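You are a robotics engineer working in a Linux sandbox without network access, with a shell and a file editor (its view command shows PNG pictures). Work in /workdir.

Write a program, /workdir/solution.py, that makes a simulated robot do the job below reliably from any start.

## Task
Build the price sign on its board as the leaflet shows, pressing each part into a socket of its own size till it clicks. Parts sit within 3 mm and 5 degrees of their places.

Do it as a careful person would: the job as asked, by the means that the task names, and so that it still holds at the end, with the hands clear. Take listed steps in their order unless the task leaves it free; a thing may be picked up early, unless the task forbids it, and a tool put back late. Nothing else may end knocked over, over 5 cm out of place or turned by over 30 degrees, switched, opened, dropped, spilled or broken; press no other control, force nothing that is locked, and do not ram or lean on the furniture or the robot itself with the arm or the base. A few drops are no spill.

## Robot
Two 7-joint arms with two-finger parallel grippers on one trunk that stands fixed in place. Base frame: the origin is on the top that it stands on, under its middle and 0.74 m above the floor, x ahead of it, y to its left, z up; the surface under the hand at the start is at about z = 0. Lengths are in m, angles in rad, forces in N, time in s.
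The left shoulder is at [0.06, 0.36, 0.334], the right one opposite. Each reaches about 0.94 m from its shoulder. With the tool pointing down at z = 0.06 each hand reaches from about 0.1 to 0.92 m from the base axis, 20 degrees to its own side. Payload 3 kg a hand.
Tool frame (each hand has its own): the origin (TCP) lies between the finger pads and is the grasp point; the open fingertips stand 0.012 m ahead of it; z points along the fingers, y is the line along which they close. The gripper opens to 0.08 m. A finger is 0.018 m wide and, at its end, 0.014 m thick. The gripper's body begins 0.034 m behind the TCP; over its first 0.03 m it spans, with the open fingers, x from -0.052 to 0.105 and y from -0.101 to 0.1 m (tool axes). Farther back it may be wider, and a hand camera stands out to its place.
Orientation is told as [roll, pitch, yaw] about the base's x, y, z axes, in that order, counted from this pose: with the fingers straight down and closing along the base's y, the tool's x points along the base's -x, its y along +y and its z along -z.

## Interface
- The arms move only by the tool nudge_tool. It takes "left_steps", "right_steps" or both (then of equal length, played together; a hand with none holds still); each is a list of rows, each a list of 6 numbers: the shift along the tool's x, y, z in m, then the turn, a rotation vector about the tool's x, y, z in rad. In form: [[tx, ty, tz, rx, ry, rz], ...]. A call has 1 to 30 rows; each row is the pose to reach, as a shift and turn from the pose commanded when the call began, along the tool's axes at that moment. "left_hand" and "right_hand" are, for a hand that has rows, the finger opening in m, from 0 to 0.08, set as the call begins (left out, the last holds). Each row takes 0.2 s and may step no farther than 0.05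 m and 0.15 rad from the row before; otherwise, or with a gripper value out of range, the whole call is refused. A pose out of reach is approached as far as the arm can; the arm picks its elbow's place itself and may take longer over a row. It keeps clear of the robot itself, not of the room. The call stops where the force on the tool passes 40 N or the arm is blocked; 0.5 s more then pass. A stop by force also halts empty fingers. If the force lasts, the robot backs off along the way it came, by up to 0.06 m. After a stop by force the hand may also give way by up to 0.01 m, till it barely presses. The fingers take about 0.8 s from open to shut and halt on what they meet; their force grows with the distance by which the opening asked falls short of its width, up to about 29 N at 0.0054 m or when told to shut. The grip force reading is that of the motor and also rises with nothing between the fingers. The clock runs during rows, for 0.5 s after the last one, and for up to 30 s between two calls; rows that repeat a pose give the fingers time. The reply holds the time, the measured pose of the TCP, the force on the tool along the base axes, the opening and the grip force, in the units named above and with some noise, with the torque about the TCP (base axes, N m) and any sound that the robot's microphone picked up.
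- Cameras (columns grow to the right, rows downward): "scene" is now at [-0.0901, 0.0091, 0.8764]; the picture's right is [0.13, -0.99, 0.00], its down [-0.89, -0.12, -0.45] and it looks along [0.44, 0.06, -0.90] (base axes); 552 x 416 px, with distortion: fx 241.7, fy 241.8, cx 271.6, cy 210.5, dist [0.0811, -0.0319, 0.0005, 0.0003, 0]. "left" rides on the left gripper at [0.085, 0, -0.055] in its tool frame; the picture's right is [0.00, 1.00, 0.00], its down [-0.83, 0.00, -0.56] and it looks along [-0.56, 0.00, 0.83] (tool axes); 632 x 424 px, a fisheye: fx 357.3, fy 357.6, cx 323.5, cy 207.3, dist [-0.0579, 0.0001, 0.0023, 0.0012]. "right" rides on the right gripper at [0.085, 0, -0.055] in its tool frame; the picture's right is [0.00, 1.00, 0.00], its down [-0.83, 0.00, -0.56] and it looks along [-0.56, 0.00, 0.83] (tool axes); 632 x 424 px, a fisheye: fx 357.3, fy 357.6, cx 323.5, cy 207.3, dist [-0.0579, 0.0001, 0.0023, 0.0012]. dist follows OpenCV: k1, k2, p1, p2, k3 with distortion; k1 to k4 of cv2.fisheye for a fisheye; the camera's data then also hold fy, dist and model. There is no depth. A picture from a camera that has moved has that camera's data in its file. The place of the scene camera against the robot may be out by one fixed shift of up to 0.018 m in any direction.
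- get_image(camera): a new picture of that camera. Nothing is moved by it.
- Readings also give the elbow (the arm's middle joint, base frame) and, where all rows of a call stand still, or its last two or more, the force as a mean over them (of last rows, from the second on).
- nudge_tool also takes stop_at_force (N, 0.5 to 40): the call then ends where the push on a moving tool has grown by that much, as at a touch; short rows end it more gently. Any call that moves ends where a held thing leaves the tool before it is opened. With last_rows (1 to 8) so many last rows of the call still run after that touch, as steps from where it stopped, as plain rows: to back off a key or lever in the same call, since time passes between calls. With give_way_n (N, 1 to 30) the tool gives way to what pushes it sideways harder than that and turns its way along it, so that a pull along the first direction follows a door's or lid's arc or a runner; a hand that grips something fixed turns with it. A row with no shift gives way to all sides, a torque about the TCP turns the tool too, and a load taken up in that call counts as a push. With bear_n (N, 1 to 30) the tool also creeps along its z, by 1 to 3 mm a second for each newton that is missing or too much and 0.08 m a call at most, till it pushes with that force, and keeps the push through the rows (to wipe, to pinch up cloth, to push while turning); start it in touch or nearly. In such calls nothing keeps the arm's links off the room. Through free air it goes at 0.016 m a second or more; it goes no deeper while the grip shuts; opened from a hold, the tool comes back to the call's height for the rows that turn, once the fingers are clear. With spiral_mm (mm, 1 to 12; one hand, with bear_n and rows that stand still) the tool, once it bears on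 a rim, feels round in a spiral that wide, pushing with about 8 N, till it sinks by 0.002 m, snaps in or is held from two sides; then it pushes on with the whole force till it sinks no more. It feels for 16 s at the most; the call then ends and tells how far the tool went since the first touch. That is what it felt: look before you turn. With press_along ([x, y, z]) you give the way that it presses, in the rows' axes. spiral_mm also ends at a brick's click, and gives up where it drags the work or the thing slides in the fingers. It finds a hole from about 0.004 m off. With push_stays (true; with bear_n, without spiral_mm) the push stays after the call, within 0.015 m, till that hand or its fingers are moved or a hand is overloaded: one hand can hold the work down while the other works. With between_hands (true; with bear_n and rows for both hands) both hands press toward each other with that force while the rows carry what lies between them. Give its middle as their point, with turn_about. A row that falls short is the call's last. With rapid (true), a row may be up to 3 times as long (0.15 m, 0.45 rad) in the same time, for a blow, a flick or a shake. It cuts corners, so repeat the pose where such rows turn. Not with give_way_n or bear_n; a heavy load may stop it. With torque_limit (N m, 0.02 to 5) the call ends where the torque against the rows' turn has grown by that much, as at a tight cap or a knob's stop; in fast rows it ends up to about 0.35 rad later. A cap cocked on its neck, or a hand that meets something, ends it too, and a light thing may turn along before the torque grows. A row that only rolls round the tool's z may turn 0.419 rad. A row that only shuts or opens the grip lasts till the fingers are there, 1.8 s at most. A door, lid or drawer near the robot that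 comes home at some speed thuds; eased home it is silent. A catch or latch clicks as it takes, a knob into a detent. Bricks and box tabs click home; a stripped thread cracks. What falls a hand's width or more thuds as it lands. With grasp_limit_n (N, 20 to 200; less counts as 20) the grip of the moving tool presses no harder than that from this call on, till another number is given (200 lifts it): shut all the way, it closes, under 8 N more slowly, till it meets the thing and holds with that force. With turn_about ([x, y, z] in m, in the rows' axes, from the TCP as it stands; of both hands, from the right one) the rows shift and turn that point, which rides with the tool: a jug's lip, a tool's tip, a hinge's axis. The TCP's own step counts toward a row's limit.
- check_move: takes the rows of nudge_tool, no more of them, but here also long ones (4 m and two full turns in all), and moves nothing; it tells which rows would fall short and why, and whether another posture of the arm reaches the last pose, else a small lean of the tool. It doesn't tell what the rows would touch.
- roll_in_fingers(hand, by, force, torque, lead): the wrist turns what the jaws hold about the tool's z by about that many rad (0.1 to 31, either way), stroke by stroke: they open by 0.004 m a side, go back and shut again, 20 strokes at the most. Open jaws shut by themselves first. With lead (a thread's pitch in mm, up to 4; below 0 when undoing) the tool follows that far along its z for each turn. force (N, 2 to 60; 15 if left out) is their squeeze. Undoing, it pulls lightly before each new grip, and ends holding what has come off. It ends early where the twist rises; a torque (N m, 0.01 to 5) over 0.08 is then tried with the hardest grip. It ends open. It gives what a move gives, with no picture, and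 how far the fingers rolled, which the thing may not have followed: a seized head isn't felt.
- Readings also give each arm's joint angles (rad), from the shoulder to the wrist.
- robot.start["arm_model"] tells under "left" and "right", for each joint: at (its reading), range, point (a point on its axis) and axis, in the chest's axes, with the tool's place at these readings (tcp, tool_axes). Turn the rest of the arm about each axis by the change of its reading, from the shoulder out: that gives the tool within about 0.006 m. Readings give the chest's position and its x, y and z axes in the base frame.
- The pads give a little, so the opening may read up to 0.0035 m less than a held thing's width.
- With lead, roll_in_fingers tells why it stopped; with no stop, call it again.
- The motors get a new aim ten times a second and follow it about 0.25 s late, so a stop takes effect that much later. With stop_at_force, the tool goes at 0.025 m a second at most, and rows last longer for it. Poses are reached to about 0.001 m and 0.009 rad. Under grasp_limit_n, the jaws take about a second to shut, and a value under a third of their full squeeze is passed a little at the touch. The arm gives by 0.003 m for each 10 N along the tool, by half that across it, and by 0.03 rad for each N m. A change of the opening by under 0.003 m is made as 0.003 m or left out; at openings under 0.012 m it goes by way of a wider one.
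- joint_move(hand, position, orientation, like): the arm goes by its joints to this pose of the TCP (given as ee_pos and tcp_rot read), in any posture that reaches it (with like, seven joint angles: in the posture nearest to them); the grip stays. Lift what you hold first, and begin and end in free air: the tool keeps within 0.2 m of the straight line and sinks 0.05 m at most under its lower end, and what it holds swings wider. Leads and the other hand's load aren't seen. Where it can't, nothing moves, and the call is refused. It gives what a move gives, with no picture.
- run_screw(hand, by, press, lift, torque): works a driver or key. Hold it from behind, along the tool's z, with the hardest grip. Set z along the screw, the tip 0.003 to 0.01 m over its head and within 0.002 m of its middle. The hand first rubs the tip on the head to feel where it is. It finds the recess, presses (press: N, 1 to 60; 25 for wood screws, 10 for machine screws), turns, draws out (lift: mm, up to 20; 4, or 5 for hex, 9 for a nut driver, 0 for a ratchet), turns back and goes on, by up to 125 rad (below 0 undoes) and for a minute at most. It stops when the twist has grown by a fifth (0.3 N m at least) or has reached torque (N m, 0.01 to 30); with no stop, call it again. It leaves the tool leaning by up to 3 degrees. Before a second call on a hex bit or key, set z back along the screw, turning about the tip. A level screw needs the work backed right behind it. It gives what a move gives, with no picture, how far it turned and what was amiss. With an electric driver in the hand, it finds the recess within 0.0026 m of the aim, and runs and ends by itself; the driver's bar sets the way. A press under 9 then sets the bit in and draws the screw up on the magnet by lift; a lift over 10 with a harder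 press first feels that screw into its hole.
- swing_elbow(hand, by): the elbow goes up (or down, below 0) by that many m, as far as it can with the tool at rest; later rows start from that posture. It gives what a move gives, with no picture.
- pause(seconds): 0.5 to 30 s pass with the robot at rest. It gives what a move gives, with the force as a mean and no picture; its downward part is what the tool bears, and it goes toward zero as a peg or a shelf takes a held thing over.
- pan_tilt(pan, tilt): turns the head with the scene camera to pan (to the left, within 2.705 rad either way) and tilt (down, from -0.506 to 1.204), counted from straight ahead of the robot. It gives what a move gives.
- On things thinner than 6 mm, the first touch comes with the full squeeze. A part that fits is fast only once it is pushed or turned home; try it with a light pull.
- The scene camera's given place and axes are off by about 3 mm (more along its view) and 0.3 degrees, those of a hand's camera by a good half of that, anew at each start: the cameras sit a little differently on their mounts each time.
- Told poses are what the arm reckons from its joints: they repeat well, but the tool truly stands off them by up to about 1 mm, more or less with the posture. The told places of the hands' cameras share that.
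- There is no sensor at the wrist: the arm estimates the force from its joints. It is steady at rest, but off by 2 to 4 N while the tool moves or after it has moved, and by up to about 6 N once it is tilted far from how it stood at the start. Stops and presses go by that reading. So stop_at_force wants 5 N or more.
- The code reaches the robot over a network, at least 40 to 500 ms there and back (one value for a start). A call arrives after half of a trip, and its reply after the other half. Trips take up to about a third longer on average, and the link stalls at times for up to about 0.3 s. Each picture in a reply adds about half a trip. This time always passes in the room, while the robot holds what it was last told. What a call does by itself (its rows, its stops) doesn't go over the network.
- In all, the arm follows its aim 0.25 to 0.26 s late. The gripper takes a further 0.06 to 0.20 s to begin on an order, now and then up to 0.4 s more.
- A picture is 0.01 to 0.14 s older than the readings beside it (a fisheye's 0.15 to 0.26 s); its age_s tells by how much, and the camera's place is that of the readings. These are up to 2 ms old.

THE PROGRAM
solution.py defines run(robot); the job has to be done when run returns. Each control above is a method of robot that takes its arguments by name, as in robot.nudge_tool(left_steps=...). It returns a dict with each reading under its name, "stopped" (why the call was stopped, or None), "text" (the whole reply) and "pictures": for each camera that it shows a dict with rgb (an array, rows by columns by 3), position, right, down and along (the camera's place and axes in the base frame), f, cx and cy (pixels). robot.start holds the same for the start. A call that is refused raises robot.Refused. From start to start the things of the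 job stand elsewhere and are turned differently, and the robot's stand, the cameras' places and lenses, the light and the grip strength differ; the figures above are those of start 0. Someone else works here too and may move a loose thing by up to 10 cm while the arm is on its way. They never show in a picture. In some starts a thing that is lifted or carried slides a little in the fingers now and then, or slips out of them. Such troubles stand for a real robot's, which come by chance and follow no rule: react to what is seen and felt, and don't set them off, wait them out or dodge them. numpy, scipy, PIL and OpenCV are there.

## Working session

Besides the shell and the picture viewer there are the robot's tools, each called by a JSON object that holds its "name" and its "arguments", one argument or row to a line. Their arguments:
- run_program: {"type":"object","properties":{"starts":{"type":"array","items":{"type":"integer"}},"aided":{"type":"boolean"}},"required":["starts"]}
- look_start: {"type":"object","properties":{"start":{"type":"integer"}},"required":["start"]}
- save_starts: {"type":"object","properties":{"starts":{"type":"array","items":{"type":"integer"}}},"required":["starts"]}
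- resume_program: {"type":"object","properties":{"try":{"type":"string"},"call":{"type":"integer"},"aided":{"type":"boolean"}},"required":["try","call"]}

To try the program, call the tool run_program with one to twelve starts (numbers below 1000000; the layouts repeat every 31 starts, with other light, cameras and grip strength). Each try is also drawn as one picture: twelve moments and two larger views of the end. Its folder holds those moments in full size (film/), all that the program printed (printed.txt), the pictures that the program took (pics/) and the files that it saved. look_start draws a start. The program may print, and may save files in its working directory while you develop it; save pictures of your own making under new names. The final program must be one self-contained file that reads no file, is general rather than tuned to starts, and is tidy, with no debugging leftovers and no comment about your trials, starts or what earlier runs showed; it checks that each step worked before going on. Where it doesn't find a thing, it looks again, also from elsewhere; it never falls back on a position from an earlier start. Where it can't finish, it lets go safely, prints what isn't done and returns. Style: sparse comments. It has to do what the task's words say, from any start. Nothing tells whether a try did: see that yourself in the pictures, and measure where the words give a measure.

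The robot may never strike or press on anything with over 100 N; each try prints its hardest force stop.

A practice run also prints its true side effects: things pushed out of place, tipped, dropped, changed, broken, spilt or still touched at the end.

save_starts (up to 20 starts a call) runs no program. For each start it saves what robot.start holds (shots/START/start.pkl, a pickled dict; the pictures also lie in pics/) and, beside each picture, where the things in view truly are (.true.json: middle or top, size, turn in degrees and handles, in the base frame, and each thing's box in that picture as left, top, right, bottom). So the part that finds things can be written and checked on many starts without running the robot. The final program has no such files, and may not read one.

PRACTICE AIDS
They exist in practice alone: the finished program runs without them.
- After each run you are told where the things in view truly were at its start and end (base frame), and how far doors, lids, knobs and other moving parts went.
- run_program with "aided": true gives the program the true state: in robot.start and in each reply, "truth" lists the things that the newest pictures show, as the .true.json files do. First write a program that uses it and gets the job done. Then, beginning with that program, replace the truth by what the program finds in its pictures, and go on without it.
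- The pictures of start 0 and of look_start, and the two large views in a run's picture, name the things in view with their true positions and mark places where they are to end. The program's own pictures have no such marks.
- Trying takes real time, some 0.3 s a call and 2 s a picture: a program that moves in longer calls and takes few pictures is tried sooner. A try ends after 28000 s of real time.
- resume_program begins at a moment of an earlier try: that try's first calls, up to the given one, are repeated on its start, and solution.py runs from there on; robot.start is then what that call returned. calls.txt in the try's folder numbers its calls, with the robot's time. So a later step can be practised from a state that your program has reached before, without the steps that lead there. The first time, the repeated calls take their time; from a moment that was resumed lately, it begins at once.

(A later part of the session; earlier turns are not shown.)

```bash
cd /workdir; ls; wc -l src/*.py dev/*.py; cat src/h_job.py
```

```text
dev
pics
runs
shots
solution.py
src
start0
    68 src/a_head.py
    71 src/b_shape.py
   151 src/c_cam.py
   108 src/d_things.py
   199 src/d_vision.py
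   157 src/d_world.py
   113 src/e_arm.py
   137 src/f_plan.py
    95 src/f_plan2.py
   144 src/g_hand.py
   648 src/h_job.py
    17 dev/balls.py
    41 dev/board0.py
    25 dev/board1.py
    53 dev/common.py
    51 dev/debug.py
    59 dev/dims.py
    22 dev/dims2.py
    68 dev/fake.py
    18 dev/fing.py
    31 dev/fing2.py
    19 dev/geo.py
    20 dev/hand0.py
    18 dev/kin0.py
    47 dev/kin1.py
    29 dev/lib0.py
    22 dev/logged.py
    11 dev/maps.py
    17 dev/mont.py
    12 dev/ortho.py
     8 dev/pics.py
    87 dev/probe1.py
    35 dev/probe2.py
    23 dev/probe3.py
    29 dev/probe4.py
    38 dev/probe5.py
    22 dev/probe6.py
    18 dev/probe7.py
    27 dev/probe8.py
    12 dev/pushes.py
    25 dev/replay.py
    15 dev/show.py
     2 dev/sub.py
     7 dev/survey_only.py
    19 dev/t.py
    14 dev/t10.py
    18 dev/t2.py
    13 dev/t3.py
    20 dev/t4.py
    20 dev/t5.py
    18 dev/t6.py
    22 dev/t7.py
     6 dev/t8.py
    13 dev/t9.py
  2982 total


# ---------------------------------------------------------------- the job

Plan = namedtuple('Plan', 'cost arm part ways spot')


class Job:
    def __init__(self, robot):
        self.robot, self.bench = robot, Bench()
        self.arms = left, right = Arm(robot, 'left'), Arm(robot, 'right')
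        left.other, right.other = right, left
        self.rng, self.whim, self.board_shift = np.random.default_rng(0), 0.0, np.zeros(3)

    def noise(self, size=None):
        """Grows with each failure, so that another way is tried."""
        return self.whim * self.rng.random(size)

    # ---- getting about

    def go(self, arm, ways):
        """Bring the arm into one of these postures; returns its tag."""
        air = self.bench.airspace()
        self.withdraw(arm, air)
        cost = ways.cost + self.noise(len(ways.Q))
        goal = body(arm.chain, ways.Q[(cost + effort(ways.Q, arm.q)).argmin()], arm.skin())
        for margin in (0.07, 9):
            if arm.other.load is None and self.room(arm.other, arm.other.q, goal)[0] < margin:
                self.park(arm.other, goal)
            index = arm.travel(ways.Q, cost, air)
            if index is not None:
                return ways.tags[index]
        raise Trouble(f'the {arm.side} arm found no way')

    @staticmethod
    def room(arm, Q, goal):
        return gaps_between(arm.chain.balls(Q)[:, FRAME > 1], RADIUS[FRAME > 1], np.vstack(goal))

    def withdraw(self, arm, air):
        hand, other = arm.skin(), arm.other.body()
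        here = np.c_[apply(arm.T, hand[:, :3]), hand[:, 3]]
        if gaps_between(here[None, :, :3], hand[:, 3], other.hand)[0] < 0.005:
            arm.slide(arm.T @ pose([0, 0, -0.04]))
        elif air.hand_gap([arm.T], hand)[0] < 0 and arm.T[2, 3] < 0.09:
            arm.slide(above(arm.T))

    def park(self, arm, goal):
        air = self.bench.airspace()
        self.withdraw(arm, air)
        Q = np.array([[arm.chain.sign * a, lean, 0, lean - 1.9, 0, 1.9, np.clip(arm.q[6], -1.5, 1.5)]
                      for a in np.arange(-0.2, 2.7, 0.4) for lean in (-0.6, -0.2)])
        room = self.room(arm, Q, goal)
        cost = 15 * np.maximum(0.18 - room, 0) + 100 * np.maximum(0.05 - room, 0) + 0.3 * abs(abs(Q[:, 0]) - 0.9)
        return arm.travel(Q, cost - cost.min() + self.noise(len(Q)), air) is not None

    def look(self, at, height=0.42, arms=None):
        """A view of this point from a free hand, or None."""
        air = self.bench.airspace()
        for arm in arms or sorted((a for a in self.arms if a.load is None), key=lambda a: abs(a.chain.base[1] - at[1])):
            options = []
            for lean, side in [(0, 0)] + list(itertools.product((0.25, 0.5), np.arange(6) * np.pi / 3)):
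                eye = at + height * np.array([np.tan(lean) * np.cos(side), np.tan(lean) * np.sin(side), 1])
                extra = 3 * lean + 3 * self.noise()
                for roll in np.arange(8) * np.pi / 4:
                    T = aimed(eye, at - eye, [np.sin(roll), np.cos(roll), 0]) @ inv(LENS)
                    if air.hand_gap([T], skin(0.08))[0] > 0.02:
                        Q, cost = postures(arm.chain, [T], air, arm.other.stump())
                        options.append((Q, cost + extra + 0.7 * abs(np.sin(roll)), None))
            ways = gather(options)
            if ways is not None:
                try:
                    self.go(arm, ways)
                except Dropped:
                    raise
                except Trouble:
                    continue
                arm.jaws(0.08)
                return arm.view()
        return None

    # ---- finding things

    def survey(self):
        bench, head = self.bench, View(self.robot.start['pictures']['scene'])
        gaze = head.ground([head.size / 2])[0, 1]
        for arm in self.arms:
            arm.rise(max(0.38 - arm.T[2, 3], 0))
        views = []
        for lines in ((0.42, 0.14, -0.14, -0.42), (-0.7, -0.28, 0, 0.28, 0.7)):
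            for i, y in enumerate(lines):
                views += [self.look(np.array([x, gaze + y, 0])) for x in (0.15, 0.45)[::(-1) ** i]]
            views = [v for v in views if v is not None]
            area = [-0.06, gaze - max(lines) - 0.2], [0.76, gaze + max(lines) + 0.2]
            if bench.find_board(views, chart(*area, 3 * MM, RIM)):
                score, leaflet = find_leaflet(views, chart(*area, 2 * MM, 0.0), bench.board)
                if score > 0.45:
                    break
        else:
            raise Trouble('the board and its leaflet were not found')
        bench.leaflet, bench.stands = leaflet, find_stands(views, leaflet)
        for view in views:
            bench.note(view, view.ground([view.size / 2])[0], 0.27)
        for arm, x, y in itertools.product(self.arms, (0.3, 0.4, 0.2), (0.2, 0.35)):
            if not arm.calibrated:
                self.look(np.array([x, arm.chain.sign * y, 0]), arms=[arm])

    def examine(self, at, height=0.28):
        at = np.array([at[0], at[1], 0])
        view = self.look(at, height)
        if view is not None:
            if self.bench.on_board(at, 0.15):
                self.check_board(view)
            self.bench.note(view, at, 0.7 * height)
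        return view

    def check_board(self, view, others=()):
        """The board's pose as this view has it, or None. If it has been moved, the bench learns of it."""
        bench = self.bench
        f = bench.fit_board(view, bench.board, others)
        if f.score > 0.6 and f.count > 100:
            bench.board = aimed([*f.T[:2, 3], RIM], UP, f.T[:3, 0])
            return f.T
        if f.count > 250:
            bench.find_board([view], chart(bench.board[:2, 3] - 0.3, bench.board[:2, 3] + 0.3, 3 * MM, RIM))
        return None

    def search(self, kind, near):
        """Look over the table and the board till every wanted part of this kind is known."""
        bench = self.bench
        places = [np.array([x, bench.leaflet[1, 3] + y, 0]) for x in (0.1, 0.3, 0.5) for y in (-0.48, -0.24, 0, 0.24, 0.48)]
        for at in [near] + sorted(places + [bench.board[:3, 3]], key=lambda p: distance(p, near)):
            if not bench.lacks(kind):
                break
            view = self.examine(at + [*self.noise(2) * 0.04, 0], 0.3)
            part = view and bench.lacks(kind) and bench.find_askew(view, kind)
            if part:
                view = self.look(middle(part), 0.19)
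                self.rescue(view and bench.find_askew(view, kind) or part)

    # ---- choosing a way

    def ways_to_take(self, arm, part, grips, clutter, then=None):
        """Ways to come down with one of these grips and, if a shift is given, to move on by it."""
        options, best = [], np.inf
        for grip in sorted(grips, key=lambda g: g.cost):
            if best < grip.cost + 0.2 or len(options) > 11:
                break
            T = part.T @ grip.G
            Q, cost = approach(arm, [above(T), T] + ([] if then is None else [shifted(T, then)]), grip.gape, clutter)
            if len(Q):
                options.append((Q, cost + grip.cost, grip))
                best = min(best, cost.min() + grip.cost)
        return gather(options)

    def takes(self, part, grips, clutter, then=None):
        """Each arm that gets at the part with its ways, the better first."""
        takes = [(arm, self.ways_to_take(arm, part, grips, clutter, then)) for arm in self.arms]
        return sorted(((a, w) for a, w in takes if w is not None), key=lambda t: t[1].cost.min() + self.noise())

    @staticmethod
    def ways_to_seat(arm, kind, grip, board, sockets, clutter):
        options = []
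        for socket, turn in itertools.product(sockets, kind.turns):
            T = board @ socket @ turn @ grip.G
            options.append((*approach(arm, [shifted(T, UP * 0.045), T], parting(grip), clutter), (socket, turn)))
        return gather(options)

    def seating_grips(self, arm, kind, board, sockets, clutter):
        """The grips with which this arm reaches one of these sockets, each with that cost added."""
        grips, out = head_grips(kind), []
        for pair in zip(grips[::2], grips[1::2]):
            if any(g.cost < pair[0].cost + 0.5 and g.width == kind.waist for g in out):
                break
            ways = self.ways_to_seat(arm, kind, pair[0], board, sockets, clutter)
            if ways is not None:
                out += [g._replace(cost=g.cost + ways.cost.min()) for g in pair]
        return out

    def direct(self, part, seating, clutter):
        """Plans that bring a part into a socket without putting it down."""
        attitude, plans = part.kind.attitude(part.T), []
        for arm in self.arms:
            grips = seating[arm]
            if attitude != UPRIGHT:
                then = [g.cost for g in seating[arm.other] if g.width == part.kind.waist]
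                grips = [g._replace(cost=g.cost + min(then)) for g in foot_grips(part.kind, attitude) if then]
            ways = self.ways_to_take(arm, part, grips, clutter)
            if ways is not None:
                plans.append(Plan(ways.cost.min() + self.noise(), arm, part, ways, None))
        return plans

    def spots(self, kind, rest, near, without=None):
        """Poses on free table, the nearest first."""
        bench = self.bench
        x, y, _ = bench.leaflet[:3, 3]
        grid = chart([0.18, y - 0.5], [x - 0.06, y + 0.5], 0.03, 0.0).reshape(-1, 3)
        room = bench.low_things(without).gap(grid[:, None] + [0, 0, 0.012], np.zeros(1))
        cost = np.linalg.norm(grid - near * [1, 1, 0], axis=1) + 8 * np.maximum(kind.length / 2 + 0.035 - room, 0)
        cost += 3 * sum(np.maximum(abs(np.linalg.norm(grid - a.chain.base, axis=1) - 0.5) - 0.18, 0) for a in self.arms)
        chosen = []
        for i in np.argsort(cost + 0.1 * self.noise(len(grid))):
            if room[i] > kind.length / 2 + 0.008 and len(chosen) < 8 and all(distance(grid[i], p) > 0.05 for p in chosen):
                chosen.append(grid[i])
        return [pose(p) @ spin('z', yaw) @ rest for p in chosen for yaw in np.arange(8) * np.pi / 4]

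    @staticmethod
    def ways_to_set_down(arm, T, grip, clutter):
        return gather([(*approach(arm, [above(T @ grip.G), T @ grip.G], grip.gape, clutter), T)])

    @staticmethod
    def shifting_grips(part, clutter):
        kind, attitude = part.kind, part.kind.attitude(part.T)
        grips = head_grips(kind) if attitude == UPRIGHT else foot_grips(kind, attitude)
        return grips + [g._replace(cost=g.cost + 0.5) for g in pinches(part, clutter) if not kind.finned]

    def detour(self, part, seating, clutter):
        """A plan that carries a part to where a direct plan exists."""
        kind = part.kind
        for arm, ways in self.takes(part, self.shifting_grips(part, clutter), clutter):
            grip = ways.tags[(ways.cost + self.noise(len(ways.cost))).argmin()]
            own = np.array([tag is grip for tag in ways.tags])
            plans = []
            for spot in self.spots(kind, kind.rests[kind.attitude(part.T)], middle(part), part):
                down = self.ways_to_set_down(arm, spot, grip, clutter)
                then = [] if down is None else self.direct(Part(kind, spot, 1), seating, clutter)
                if then:
                    cost = 1 + ways.cost.min() + down.cost.min() + min(p.cost for p in then)
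                    plans.append(Plan(cost, arm, part, gather([(ways.Q[own], ways.cost[own], grip)]), spot))
                if len(plans) == 4:
                    break
            if plans:
                return [min(plans, key=lambda p: p.cost)]
        return []

    def haul(self, part, seating, clutter):
        """A plan that drags a part out of a tight place with a fingertip."""
        low, V, moves = self.bench.low_things(part), apply(part.T, part.kind.shape.V), []
        for angle, far in itertools.product(np.arange(16) * np.pi / 8, (0.04, 0.08, 0.13)):
            move = far * np.array([np.cos(angle), np.sin(angle), 0])
            gaps = low.gap(V + np.linspace(0, 1, 14)[:, None, None] * move, np.zeros(len(V)))
            moved = part._replace(T=shifted(part.T, move))
            if gaps.min() < min(gaps[0], 0.004) - MM or not self.bench.is_ours(middle(moved), 0.06):
                continue
            then = [p.cost for p in self.direct(moved, seating, clutter)] or [
                4 + w.cost.min() for _, w in self.takes(moved, self.shifting_grips(moved, clutter), clutter)]
            crosswise = np.linalg.norm(np.cross(unit(move), part.T[:3, 0]))
            moves.append((min(then, default=12) + crosswise + 5 * far - 30 * min(gaps[-1], 0.05) + self.noise(), move))
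        grips = [g for g in presses(part) if clutter.hand_gap([part.T @ g.G], skin(0))[0] > 0]
        for cost, move in sorted(moves, key=lambda m: m[0])[:12]:
            for arm, ways in self.takes(part, grips, clutter, move):
                return [Plan(4 + cost + ways.cost.min(), arm, part, ways, shifted(part.T, move))]
        return []

    def choose(self, kind, seating):
        parts, plans = self.bench.stock(kind), []
        for planner, easy in ((self.direct, 4.5), (self.detour, 8), (self.haul, 0)):
            plans += [p for part in parts for p in planner(part, seating, self.bench.clutter(part))]
            if any(p.cost < easy for p in plans):
                break
        if not plans:
            raise Trouble(f'no hand gets at the {kind.name}', middle(parts[self.rng.integers(len(parts))]))
        return min(plans, key=lambda p: p.cost)

    # ---- making room

    def hardship(self, board, limit=np.inf):
        """How hard the free sockets are to reach with the board at this pose, counted up to a limit."""
        bench = copy.copy(self.bench)
        bench.board, bench.loose, total = board, [], 0.0
        clutter = bench.clutter()
        for kind, socket in sorted(((k, S) for k in KINDS for S in bench.free_sockets(k)), key=lambda s: (board @ s[1])[0, 3]):
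< truncated lines 335-402 >
        start = arm.T
        arrived = arm.slide(goal @ pose([0, 0, -0.035])) and arm.slide(goal, stop_at_force=12)
        if arrived and apart(arm.T, goal) > 0.8 * MM:
            arm.slide(goal)
        if not (arrived and arm.grasp(grip.width)):
            arm.snags.append(start)
            arm.jaws(grip.gape)
            arm.slide(start)
            raise Trouble(f'the fingers missed the {name}', goal[:3, 3])

    def pick(self, arm, part, ways):
        part, goal, grip = self.come_over(arm, part, ways)
        self.take(arm, goal, grip, part.kind.name)
        self.bench.forget(part)
        arm.load = Held(part.kind, inv(grip.G), grip)
        arm.slide(above(goal))

    def drag(self, arm, part, ways, spot):
        move = (spot - part.T)[:3, 3]
        _, goal, _ = self.come_over(arm, part, ways)
        arm.snags.append(arm.T)
        arm.slide(goal @ pose([0, 0, -0.025]))
        arm.slide(shifted(goal, UP * MM), stop_at_force=10)
        if apart(arm.T, goal) < 0.008:
            arm.bear(7)
            arm.bear(7, shifted(arm.T, move))
        arm.slide(above(arm.T))
        self.examine(middle(part) + move / 2, 0.25)

    def rescue(self, part):
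        """Lift a part that lies askew and lay it on free table."""
        clutter = self.bench.clutter()
        for arm, ways in self.takes(part, pinches(part, clutter, (0, 0.003, 0.006), (0.02, 0.012, 0.006)), clutter)[:1]:
            grip = self.go(arm, ways)
            start, goal = arm.T, part.T @ grip.G
            arm.snags.append(start)
            arm.jaws(grip.gape)
            arm.slide(goal, stop_at_force=8)
            arm.grasp(grip.width)
            if arm.opening > 3 * MM and arm.slide(shifted(arm.T, UP * 0.008), stop_at_force=7):
                arm.load = Held(part.kind, inv(goal) @ part.T, grip._replace(width=arm.opening))
            else:
                arm.jaws(grip.gape)
            arm.slide(start)
            if arm.load is None:
                raise Trouble(f'the fingers missed the fallen {part.kind.name}', middle(part))
            self.free_hands()

    def set_down(self, arm, spots):
        """Lay the load at the first of these poses that can be reached."""
        kind, T, grip = arm.load
        clutter, held = self.bench.clutter(), grip._replace(G=inv(T))
        for spot in spots:
            sunk = Clutter([]).hand_gap([spot @ held.G], skin(grip.gape))[0]
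            spot = shifted(spot, UP * (max(-sunk, 0) + 0.5 * MM))
            ways = self.ways_to_set_down(arm, spot, held, clutter)
            if ways is not None:
                self.go(arm, ways)
                arm.slide(spot @ held.G, stop_at_force=8)
                part = Part(kind, kind.put(arm.held_at), 0.3)
                arm.release(grip.gape)
                arm.slide(above(arm.T))
                self.bench.add(part)
                self.bench.note(arm.view(), middle(part), 0.11)
                return
        raise Trouble(f'there is no place for the {kind.name}')

    def free_hands(self):
        for arm in self.arms:
            if arm.load is not None:
                kind = arm.load.kind
                rest = min((r @ t for r in kind.rests for t in kind.turns), key=lambda r: (r @ inv(arm.load.T))[2, 2])
                self.set_down(arm, self.spots(kind, rest, arm.T[:3, 3]))

    def meetings(self, giver, grips):
        """Ways for the giver to hold out its load; each tag holds the ways for the other hand to come for it."""
        bench, taker, air = self.bench, giver.other, self.bench.airspace()
        kind, G = giver.load.kind, inv(giver.load.T)
        turn = max(kind.turns[::len(kind.turns) // 2], key=lambda t: apply(t @ G, [0.085, 0, -0.1])[1])
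        between = (giver.T[:3, 3] + bench.board[:3, 3]) / 2
        places = list(itertools.product((0.28, 0.36, 0.44), np.arange(-0.3, 0.31, 0.1), (0.125, 0.2), (-0.7, 0, 0.7), (0.55, 0.9, 1.57)))
        prior = np.array([2 * distance(np.array([x, y, 0]), between) + 8 * z + 0.7 * bench.on_board(np.array([x, y, 0]), 0.05)
                          + 0.5 * (roll > 1) + 0.5 * self.rng.random() for x, y, z, _, roll in places])
        options = []
        for i in np.argsort(prior):
            x, y, z, yaw, roll = places[i]
            W = pose([x, y, z]) @ spin('z', yaw + np.pi * (giver.side == 'right')) @ spin('x', roll) @ turn
            if air.hand_gap([W @ G], giver.skin())[0] < 0.018:
                continue
            Q, cost = postures(giver.chain, [W @ G], air, taker.stump())
            if len(Q):
                best = (cost + effort(Q, giver.q)).argmin()
                takes = self.ways_to_receive(taker, kind, W, grips, air, body(giver.chain, Q[best], giver.skin()))
                if takes is not None:
                    near = effort(Q, Q[best]) < 0.3
                    options.append((Q[near], cost[near] + prior[i] + (takes.cost + 0.5 * effort(takes.Q, taker.q)).min(), None))
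            if len(options) == 10:
                break
        return gather(options)

    def ways_to_receive(self, taker, kind, T, grips, air, giver):
        options = []
        for grip in grips:
            end = T @ grip.G
            poses = [end @ pose([0, 0, -kind.height - 0.02]), end @ pose([0, 0, 0.004])]
            if air.hand_gap(poses, skin(grip.gape)).min() > 0.015:
                Q, cost = postures(taker.chain, poses, air, giver)
                dark = kind.finned and self.bench.behind((poses[0] @ LENS)[:3, 3], apply(T, kind.shape.V))
                options.append((Q, cost + grip.cost + 5 * dark, grip))
        return gather(options)

    def hand_over(self, giver, grips):
        taker, kind = giver.other, giver.load.kind
        grips = [g._replace(gape=g.width + 0.02) for g in grips if g.width == kind.waist]
        ways = self.meetings(giver, grips)
        if ways is not None:
            self.go(giver, ways)
            ways = self.ways_to_receive(taker, kind, giver.held_at, grips, self.bench.airspace(), giver.body())
        if ways is None:
            raise Trouble('the hands cannot meet')
        taker.jaws(grips[0].gape)
        grip = self.go(taker, ways)
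        start = taker.T
        for _ in range(3):
            view, offer = taker.view(), giver.held_at
            if self.stands_out(view, kind, offer):
                f = locate(view, kind, offer, giver.T, [2 * MM, 2 * MM, 2 * MM, 0.03, 0.04, 0.03])
                if turned(f.T, offer) > 0.4 or f.score < 0.4:
                    break
                offer = f.T
            goal = offer @ grip.G
            if taker.slide(goal @ pose([0, 0, -kind.height])) and taker.slide(goal, stop_at_force=12) and taker.grasp(grip.width):
                taker.load = Held(kind, inv(grip.G), grip)
                giver.release(min(kind.foot[0] + 0.012, 0.08))
                taker.slide(taker.T @ pose([0, 0, -0.04]))
                return
            taker.jaws(grip.gape)
            taker.slide(start)
        raise Trouble(f'the {kind.name} could not be handed over')

    def stands_out(self, view, kind, T):
        return not kind.finned or self.bench.behind(view.eye, apply(T, kind.shape.V)) == 0

    def check_load(self, arm, view, backdrop=()):
        """Measure how the load sits in the fingers, if this view shows it."""
        kind = arm.load.kind
        if self.stands_out(view, kind, arm.held_at):
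            f = locate(view, kind, arm.held_at, arm.T, [1.5 * MM, 0.3 * MM, 1.5 * MM, 0.01, 0.04, 0.01], backdrop)
            if f.score > 0.5 and f.count > 30:
                arm.load = arm.load._replace(T=inv(arm.T) @ f.T)

    def inspect_load(self, arm):
        """Hold the load over bare table and measure it there."""
        bench, air, options = self.bench, self.bench.airspace(), []
        V = apply(arm.load.T, arm.load.kind.shape.V)
        for spot in self.spots(arm.load.kind, pose(R=DOWN), bench.board[:3, 3]):
            T = shifted(spot, UP * 0.1)
            T = shifted(T, (spot[:3, 3] - apply(T, [-0.07, 0, 0.1])))
            if bench.behind((T @ LENS)[:3, 3], apply(T, V)) == 0 and air.hand_gap([T], arm.skin())[0] > 0.018:
                options.append((*postures(arm.chain, [T], air, arm.other.stump()), None))
        ways = gather(options)
        if ways is not None:
            self.go(arm, ways)
            self.check_load(arm, arm.view())

    def sight(self, arm, socket):
        """The socket's pose and the load's, both from one picture."""
        view = arm.view()
        board = self.check_board(view, arm.load.kind.shape.at(arm.held_at))
        if board is None:
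            return None
        self.check_load(arm, view, [PLATE.moved(board)])
        return aimed(apply(board, socket[:3, 3]), UP, (board @ socket)[:3, 0])

    def insert(self, arm):
        bench, kind = self.bench, arm.load.kind
        for attempt in range(5):
            if kind.finned:
                self.inspect_load(arm)
            grip = arm.load.grip._replace(G=inv(arm.load.T))
            ways = self.ways_to_seat(arm, kind, grip, bench.board, bench.free_sockets(kind), bench.clutter())
            if ways is None:
                break
            socket, turn = self.go(arm, ways)
            start, seat = arm.T, self.sight(arm, socket @ turn)
            if seat is None:
                self.find_board_again(arm)
                continue
            if apart(shifted(seat, UP * 0.045), arm.held_at) > 0.02 or turned(seat, arm.held_at) > 0.3:
                continue
            arm.slide(shifted(seat, UP * 0.025) @ inv(arm.load.T))
            arm.slide(shifted(seat, UP * 0.01) @ inv(arm.load.T), stop_at_force=12)
            seat = self.sight(arm, socket @ turn)
            if seat is not None and apart(seat, arm.held_at) < 0.016 and self.press_home(arm, seat, attempt):
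                arm.release(parting(grip))
                arm.rise(0.045)
                return self.confirm(arm, kind, socket)
            arm.snags.append(start)
            arm.rise(0.04)
        raise Trouble(f'the {kind.name} did not go into its socket')

    @staticmethod
    def press_home(arm, seat, attempt):
        """Push the load into the socket below it; tells whether it went in."""
        def sunk():
            return (inv(seat) @ arm.held_at)[2, 3] < 2.5 * MM

        arm.clicked = False
        if not arm.slide(shifted(seat, UP * 0.0075) @ inv(arm.load.T)):
            return False
        arm.bear(25, spiral_mm=3 + attempt)
        if not arm.clicked and (inv(seat) @ arm.held_at)[2, 3] < 4.5 * MM:
            arm.slide(shifted(arm.T, UP * -0.007), stop_at_force=22)
        return arm.clicked or sunk() and (attempt > 1 or not arm.load.kind.finned)

    def find_board_again(self, arm):
        self.park(arm, arm.other.body())
        view = self.look(self.bench.board[:3, 3] * [1, 1, 0], arms=[arm.other])
        if view is None:
            arm.rise(0.02)
            view = arm.view()
        self.check_board(view)

    def proud(self, view, kind, socket):
        """How far a part stands above its seat: infinite if it isn't there, None if the view doesn't tell."""
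        board = self.bench.fit_board(view, self.bench.board, kind.shape.at(self.bench.board @ socket))
        if kind.finned or board.score < 0.6:
            return None
        seat = board.T @ socket
        f = fit(view, kind.shape, seat, [0.3 * MM, 0.3 * MM, 3 * MM, 0.03, 0.03, 0.02], view.solids + [PLATE.moved(board.T)])
        off = untwist(inv(seat) @ f.T)
        return None if f.count < 25 else off[2] if f.score > 0.45 and np.hypot(*off[:2]) < 2 * MM else np.inf

    def confirm(self, arm, kind, socket):
        """See that the part is home; if it isn't, press on its top."""
        seat, start = self.bench.board @ socket, arm.T
        for attempt in range(3):
            proud = self.proud(arm.view(), kind, socket)
            if arm.clicked and (proud is None or proud < 1.5 * MM or attempt) or attempt == 2 and proud is not None and proud < MM:
                return self.bench.seat(kind, socket)
            if attempt == 2 or proud == np.inf and not arm.clicked:
                break
            tool = min((seat @ spin('z', k * np.pi / 2) @ pose(R=DOWN) for k in range(4)), key=lambda T: turned(T, start))
            arm.jaws(0.0)
            arm.slide(shifted(tool, UP * (kind.height + 0.022)))
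            arm.slide(shifted(tool, UP * (kind.height + 0.004)), speed=0.01, stop_at_force=24)
            arm.slide(start)
        raise Trouble(f'the {kind.name} is not in its socket', seat[:3, 3])

    # ---- the whole

    def mount(self, kind, near):
        """Bring one part of this kind nearer to its socket, or into it."""
        bench = self.bench
        self.search(kind, near)
        if not bench.stock(kind):
            raise Trouble(f'no {kind.name} was found')
        seating = {arm: self.seating_grips(arm, kind, bench.board, bench.free_sockets(kind), bench.clutter()) for arm in self.arms}
        if not any(g.cost < 5 and g.width == kind.waist for grips in seating.values() for g in grips):
            shift = self.roomier_board()
            if shift is not None:
                return self.shift_board(shift)
        _, arm, part, ways, spot = self.choose(kind, seating)
        if ways.tags[0].width == 0:
            return self.drag(arm, part, ways, spot)
        self.pick(arm, part, ways)
        if spot is not None:
            return self.set_down(arm, [spot])
        if kind.attitude(part.T) != UPRIGHT:
            self.hand_over(arm, seating[arm.other])
            arm = arm.other
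        self.insert(arm)

    def build(self, kind):
        failures, near, doubt = 0, self.bench.board[:3, 3], False
        while self.bench.free_sockets(kind) and failures < 12:
            wanted, self.whim = len(self.bench.free_sockets(kind)), min(0.4 * max(failures - 2, 0), 2.0)
            try:
                self.free_hands()
                if doubt and not self.bench.lacks(kind):
                    self.examine(near)
                doubt = False
                self.mount(kind, near)
            except Trouble as trouble:
                print('Trying again:', trouble.args[0])
                if len(trouble.args) > 1:
                    near, doubt = trouble.args[1], True
            failures = 0 if len(self.bench.free_sockets(kind)) < wanted else failures + 1

    def finish(self):
        try:
            self.free_hands()
        except Trouble as trouble:
            print(trouble.args[0])
        for arm in self.arms:
            self.park(arm, arm.other.body())


def run(robot):
    job = Job(robot)
    try:
        job.survey()
        for kind in KINDS:
            job.build(kind)
    except Trouble as trouble:
        print(trouble.args[0])
    job.finish()
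    missing = [f'{len(job.bench.free_sockets(k))} x {k.name}' for k in KINDS if job.bench.free_sockets(k)]
    print('Not done: ' + ', '.join(missing) if missing else 'The sign is built.')
```

```bash
cd /workdir; sed -n 250,330p src/h_job.py; cat src/f_plan2.py
```

```text
            for arm, ways in self.takes(part, grips, clutter, move):
                return [Plan(4 + cost + ways.cost.min(), arm, part, ways, shifted(part.T, move))]
        return []

    def choose(self, kind, seating):
        parts, plans = self.bench.stock(kind), []
        for planner, easy in ((self.direct, 4.5), (self.detour, 8), (self.haul, 0)):
            plans += [p for part in parts for p in planner(part, seating, self.bench.clutter(part))]
            if any(p.cost < easy for p in plans):
                break
        if not plans:
            raise Trouble(f'no hand gets at the {kind.name}', middle(parts[self.rng.integers(len(parts))]))
        return min(plans, key=lambda p: p.cost)

    # ---- making room

    def hardship(self, board, limit=np.inf):
        """How hard the free sockets are to reach with the board at this pose, counted up to a limit."""
        bench = copy.copy(self.bench)
        bench.board, bench.loose, total = board, [], 0.0
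        clutter = bench.clutter()
        for kind, socket in sorted(((k, S) for k in KINDS for S in bench.free_sockets(k)), key=lambda s: (board @ s[1])[0, 3]):
            grips = [g for arm in self.arms for g in self.seating_grips(arm, kind, board, [socket], clutter) if g.width == kind.waist]
            total += max(min((g.cost for g in grips), default=12) - 1.8, 0)
            if total > limit:
                break
        return total

    def roomier_board(self):
        """The small shift of the board, as x, y and turn from where it was found, that best frees its sockets."""
        bench, walls = self.bench, Clutter(self.bench.furniture(), floor=-1.0)
        edge = np.vstack([np.linspace(a, b, 12) for a, b, _, _ in PLATE.edges()])
        loose = [apply(p.T, p.kind.shape.V) for p in bench.loose]
        tight = min(walls.gap(apply(bench.board, edge)[None], np.zeros(len(edge)))[0], 0.01)
        best = self.hardship(bench.board) - 1, None
        for turn, far, angle in itertools.product((0, 0.2, -0.2, 0.38, -0.38), (0.037, 0.022), np.arange(12) * np.pi / 6):
            shift = np.array([far * np.cos(angle), far * np.sin(angle), turn])
            board = shifted(bench.board, (shift - self.board_shift) * [1, 1, 0]) @ spin('z', turn - self.board_shift[2])
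            cost = 20 * far + 3 * abs(turn) + 1.5 * sum(beyond(apply(inv(board), V), BOARD).min() < 0.004 for V in loose)
            if cost < best[0] and walls.gap(apply(board, edge)[None], np.zeros(len(edge)))[0] >= tight:
                best = min(best, (cost + self.hardship(board, best[0] - cost), shift), key=lambda b: b[0])
        return best[1]

    def shift_board(self, shift):
        """Take the board by the rim of a socket near its middle and slide it."""
        bench, step = self.bench, shift - self.board_shift
        handle = Part(None, bench.board @ HANDLE, 1)
        grips = [Grip(aimed([0, 0, TIP_GAP + dip(tilt)], -UP, [1, 0, 0]) @ spin('z', half) @ spin('y', tilt), 0.0136, 0.021, 4 * abs(tilt))
                 for tilt in (0, 0.25, -0.25) for half in (0, np.pi)]
        for arm, ways in self.takes(handle, grips, bench.clutter(), step * [1, 1, 0])[:1]:
            grip = self.go(arm, ways)
            arm.jaws(grip.gape)
            board = self.check_board(arm.view())
            if board is None or apart(board @ HANDLE, handle.T) > 0.015:
                raise Trouble('the board is not where it was', handle.T[:3, 3])
            self.take(arm, pose(apply(board, HANDLE[:3, 3]), (bench.board @ HANDLE)[:3, :3]) @ grip.G, grip, 'board')
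            board, hold = bench.board, inv(bench.board) @ shifted(arm.T, UP * 2.5 * MM)
            arm.slide(board @ hold)
            stages = [shifted(board, k * step * [1, 1, 0]) @ spin('z', k * step[2]) for k in np.linspace(0, 1, 13)[1:]]
            arm.slide(*[T @ hold for T in stages], stop_at_force=25)
            arm.rise(-1.5 * MM)
            bench.board = aimed([*(arm.T @ inv(hold))[:2, 3], RIM], UP, (arm.T @ inv(hold))[:3, 0])
            arm.release(grip.gape)
            arm.slide(above(arm.T))
            self.examine(bench.board[:3, 3], 0.34)
            self.board_shift += [*(bench.board - board)[:2, 3], untwist(inv(board) @ bench.board)[5]]

    # ---- handling a part

    def come_over(self, arm, part, ways):
        """Hover over a part and look at it again; returns the part as it is now and the grip."""
        bench, kind, place = self.bench, part.kind, middle(part)
        grip = self.go(arm, ways)
        arm.jaws(grip.gape)
        view = arm.view()
        if bench.on_board(place, 0.1):
            self.check_board(view)
        seen = [p for p in bench.note(view, place, 0.11) if p.kind is kind and distance(middle(p), place) < 0.015]
        if not seen:
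            arm.snags.append(arm.T)
            raise Trouble(f'the {kind.name} is not where it was', place)


# ---------------------------------------------------------------- grips
# G is the tool's pose in the part's frame.

Grip = namedtuple('Grip', 'G width gape cost')
Ways = namedtuple('Ways', 'Q cost tags')
HOVER, TIP_GAP = 0.055, 2.5 * MM


def dip(tilt):
    """How far the lowest corner of a tilted fingertip lies below the grasp point."""
    return 0.012 * np.cos(tilt) + 0.009 * abs(np.sin(tilt))


def head_grips(kind):
    """Grips from above that leave the foot free for its socket."""
    lowest = 0.0205 if kind.finned else 0.009
    sides = [(0, kind.waist, 0.0)] + [(np.pi / 2, kind.length, 0.3)] * int(kind.blunt and kind.length > kind.width)
    return [Grip(aimed([0, 0, lowest + dip(tilt)], -UP, [1, 0, 0]) @ spin('z', yaw + half) @ spin('y', tilt),
                 width, max(width + 0.01, 0.02), cost + 4 * abs(tilt))
            for tilt in (0, 0.35, -0.35) for yaw, width, cost in sides for half in (0, np.pi)]


def foot_grips(kind, attitude):
    """Grips on the ends of the foot that leave the head free for the other hand."""
    if attitude == UPTURNED:
        poses = [(aimed([0, 0, -0.0075], UP, [0, 1, 0]) @ spin('z', half), 0) for half in (0, np.pi)]
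    else:
        poses = [(aimed([0, dip(t) + TIP_GAP - kind.width / 2, 0.0045 - dip(np.pi / 2 - t)],
                        [0, -np.cos(t), np.sin(t)], [0, 0, -1]), 5 * t) for t in (0, 0.3)]
    return [Grip(G, kind.foot[0], min(kind.length + 0.008, 0.08), cost) for G, cost in poses]


def pinches(part, clutter, raises=(0,), spares=(0.014,)):
    """Grips that do to shift a part however it lies, and on whose way the fingers meet nothing else."""
    kind, out = part.kind, []
    level = aimed(middle(part), UP, part.T[:3, 0] if abs(part.T[2, 0]) < 0.9 else part.T[:3, 1])
    V = apply(inv(level) @ part.T, kind.shape.V)
    centre, size = (V.min(0) + V.max(0)) / 2, np.ptp(V, axis=0)
    for axis, off, up, tilt in itertools.product((0, 1), (0, 0.25, -0.25), raises, (0, 0.4, -0.4, 0.8, -0.8)):
        if size[axis] > 0.07 or off and (axis == 0 or kind.length < 0.03):
            continue
        under = V[:, 2].min() + kind.length * (abs(part.T[2, 0]) / 2 + off * part.T[2, 0])
        for half in (0, np.pi):
            T = aimed([0, 0, 0], -UP, np.eye(3)[1 - axis]) @ spin('z', half) @ spin('y', tilt)
            T[:3, 3] = [*(centre[:2] - 0.006 * T[:2, 2] + [off * kind.length, 0]), under + up + dip(tilt) + TIP_GAP]
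            if clutter.hand_gap([level @ T], skin(size[axis]))[0] > -MM:
                cost = abs(tilt) + 3 * abs(off) + 0.6 * (axis == 0) + 150 * up
                out += [Grip(inv(part.T) @ level @ T, size[axis], min(size[axis] + spare, 0.08), cost + 80 * (spares[0] - spare))
                        for spare in spares]
    return out


def presses(part):
    """Poses of the shut hand with its tip on the part, as grips without a width."""
    kind, solids, out = part.kind, part.kind.shape.at(part.T), []
    for along, aside in itertools.product((0, 0.3, -0.3), (0, 0.0035, -0.0035)):
        p = apply(part.T, [along * kind.length, 0, (kind.height + FOOT) / 2]) + aside * np.cross(UP, part.T[:3, 0]) + UP
        p[2] -= first_hit(solids, p, -UP[None])[0][0]
        for yaw, tilt in itertools.product(np.arange(24) * np.pi / 12, (0, 0.5, -0.45, 0.8, 0.95)):
            T = pose(p) @ spin('z', yaw) @ spin('y', tilt) @ pose(R=DOWN) @ pose([0.009 * np.sign(tilt), 0, -0.012])
            out.append(Grip(inv(part.T) @ T, 0.0, 0.0, abs(tilt) + abs(along) + 300 * abs(aside)))
    return sorted(out, key=lambda g: g.cost)


def parting(grip):
    """The opening with which the fingers let go among seated parts."""
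    return max(grip.width + 0.006, 0.013)


def above(T):
    """The pose back along the tool from which it comes in."""
    return T @ pose([0, 0, -HOVER / max(-T[2, 2], 0.6)])


def gather(options):
    """Join (postures, costs, tag) triples."""
    options = [o for o in options if len(o[0])]
    if not options:
        return None
    return Ways(np.vstack([o[0] for o in options]), np.concatenate([o[1] for o in options]), [o[2] for o in options for _ in o[0]])


def approach(arm, poses, opening, clutter):
    """Postures at the first pose from which the hand slides clear of all things through the others, with their costs."""
    def path(step):
        return poses[:1] + [T for A, B in zip(poses, poses[1:]) for T in line(A, B, step)[1:]]

    end, hand = poses[-1], skin(opening)
    if apart(end, pose(arm.chain.base)) > 0.95 or clutter.hand_gap(poses, hand).min() < 0 or clutter.hand_gap(path(0.012), hand).min() < 0:
        return np.zeros((0, 7)), np.zeros(0)
    Q, cost = postures(arm.chain, path(0.03), clutter, arm.other.stump())
    snags = sum(apart(poses[0], T) < 0.015 and turned(poses[0], T) < 0.2 for T in arm.snags)
    return Q, cost + 2.5 * max(-arm.chain.sign * end[1, 3], 0) + 2 * snags
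```

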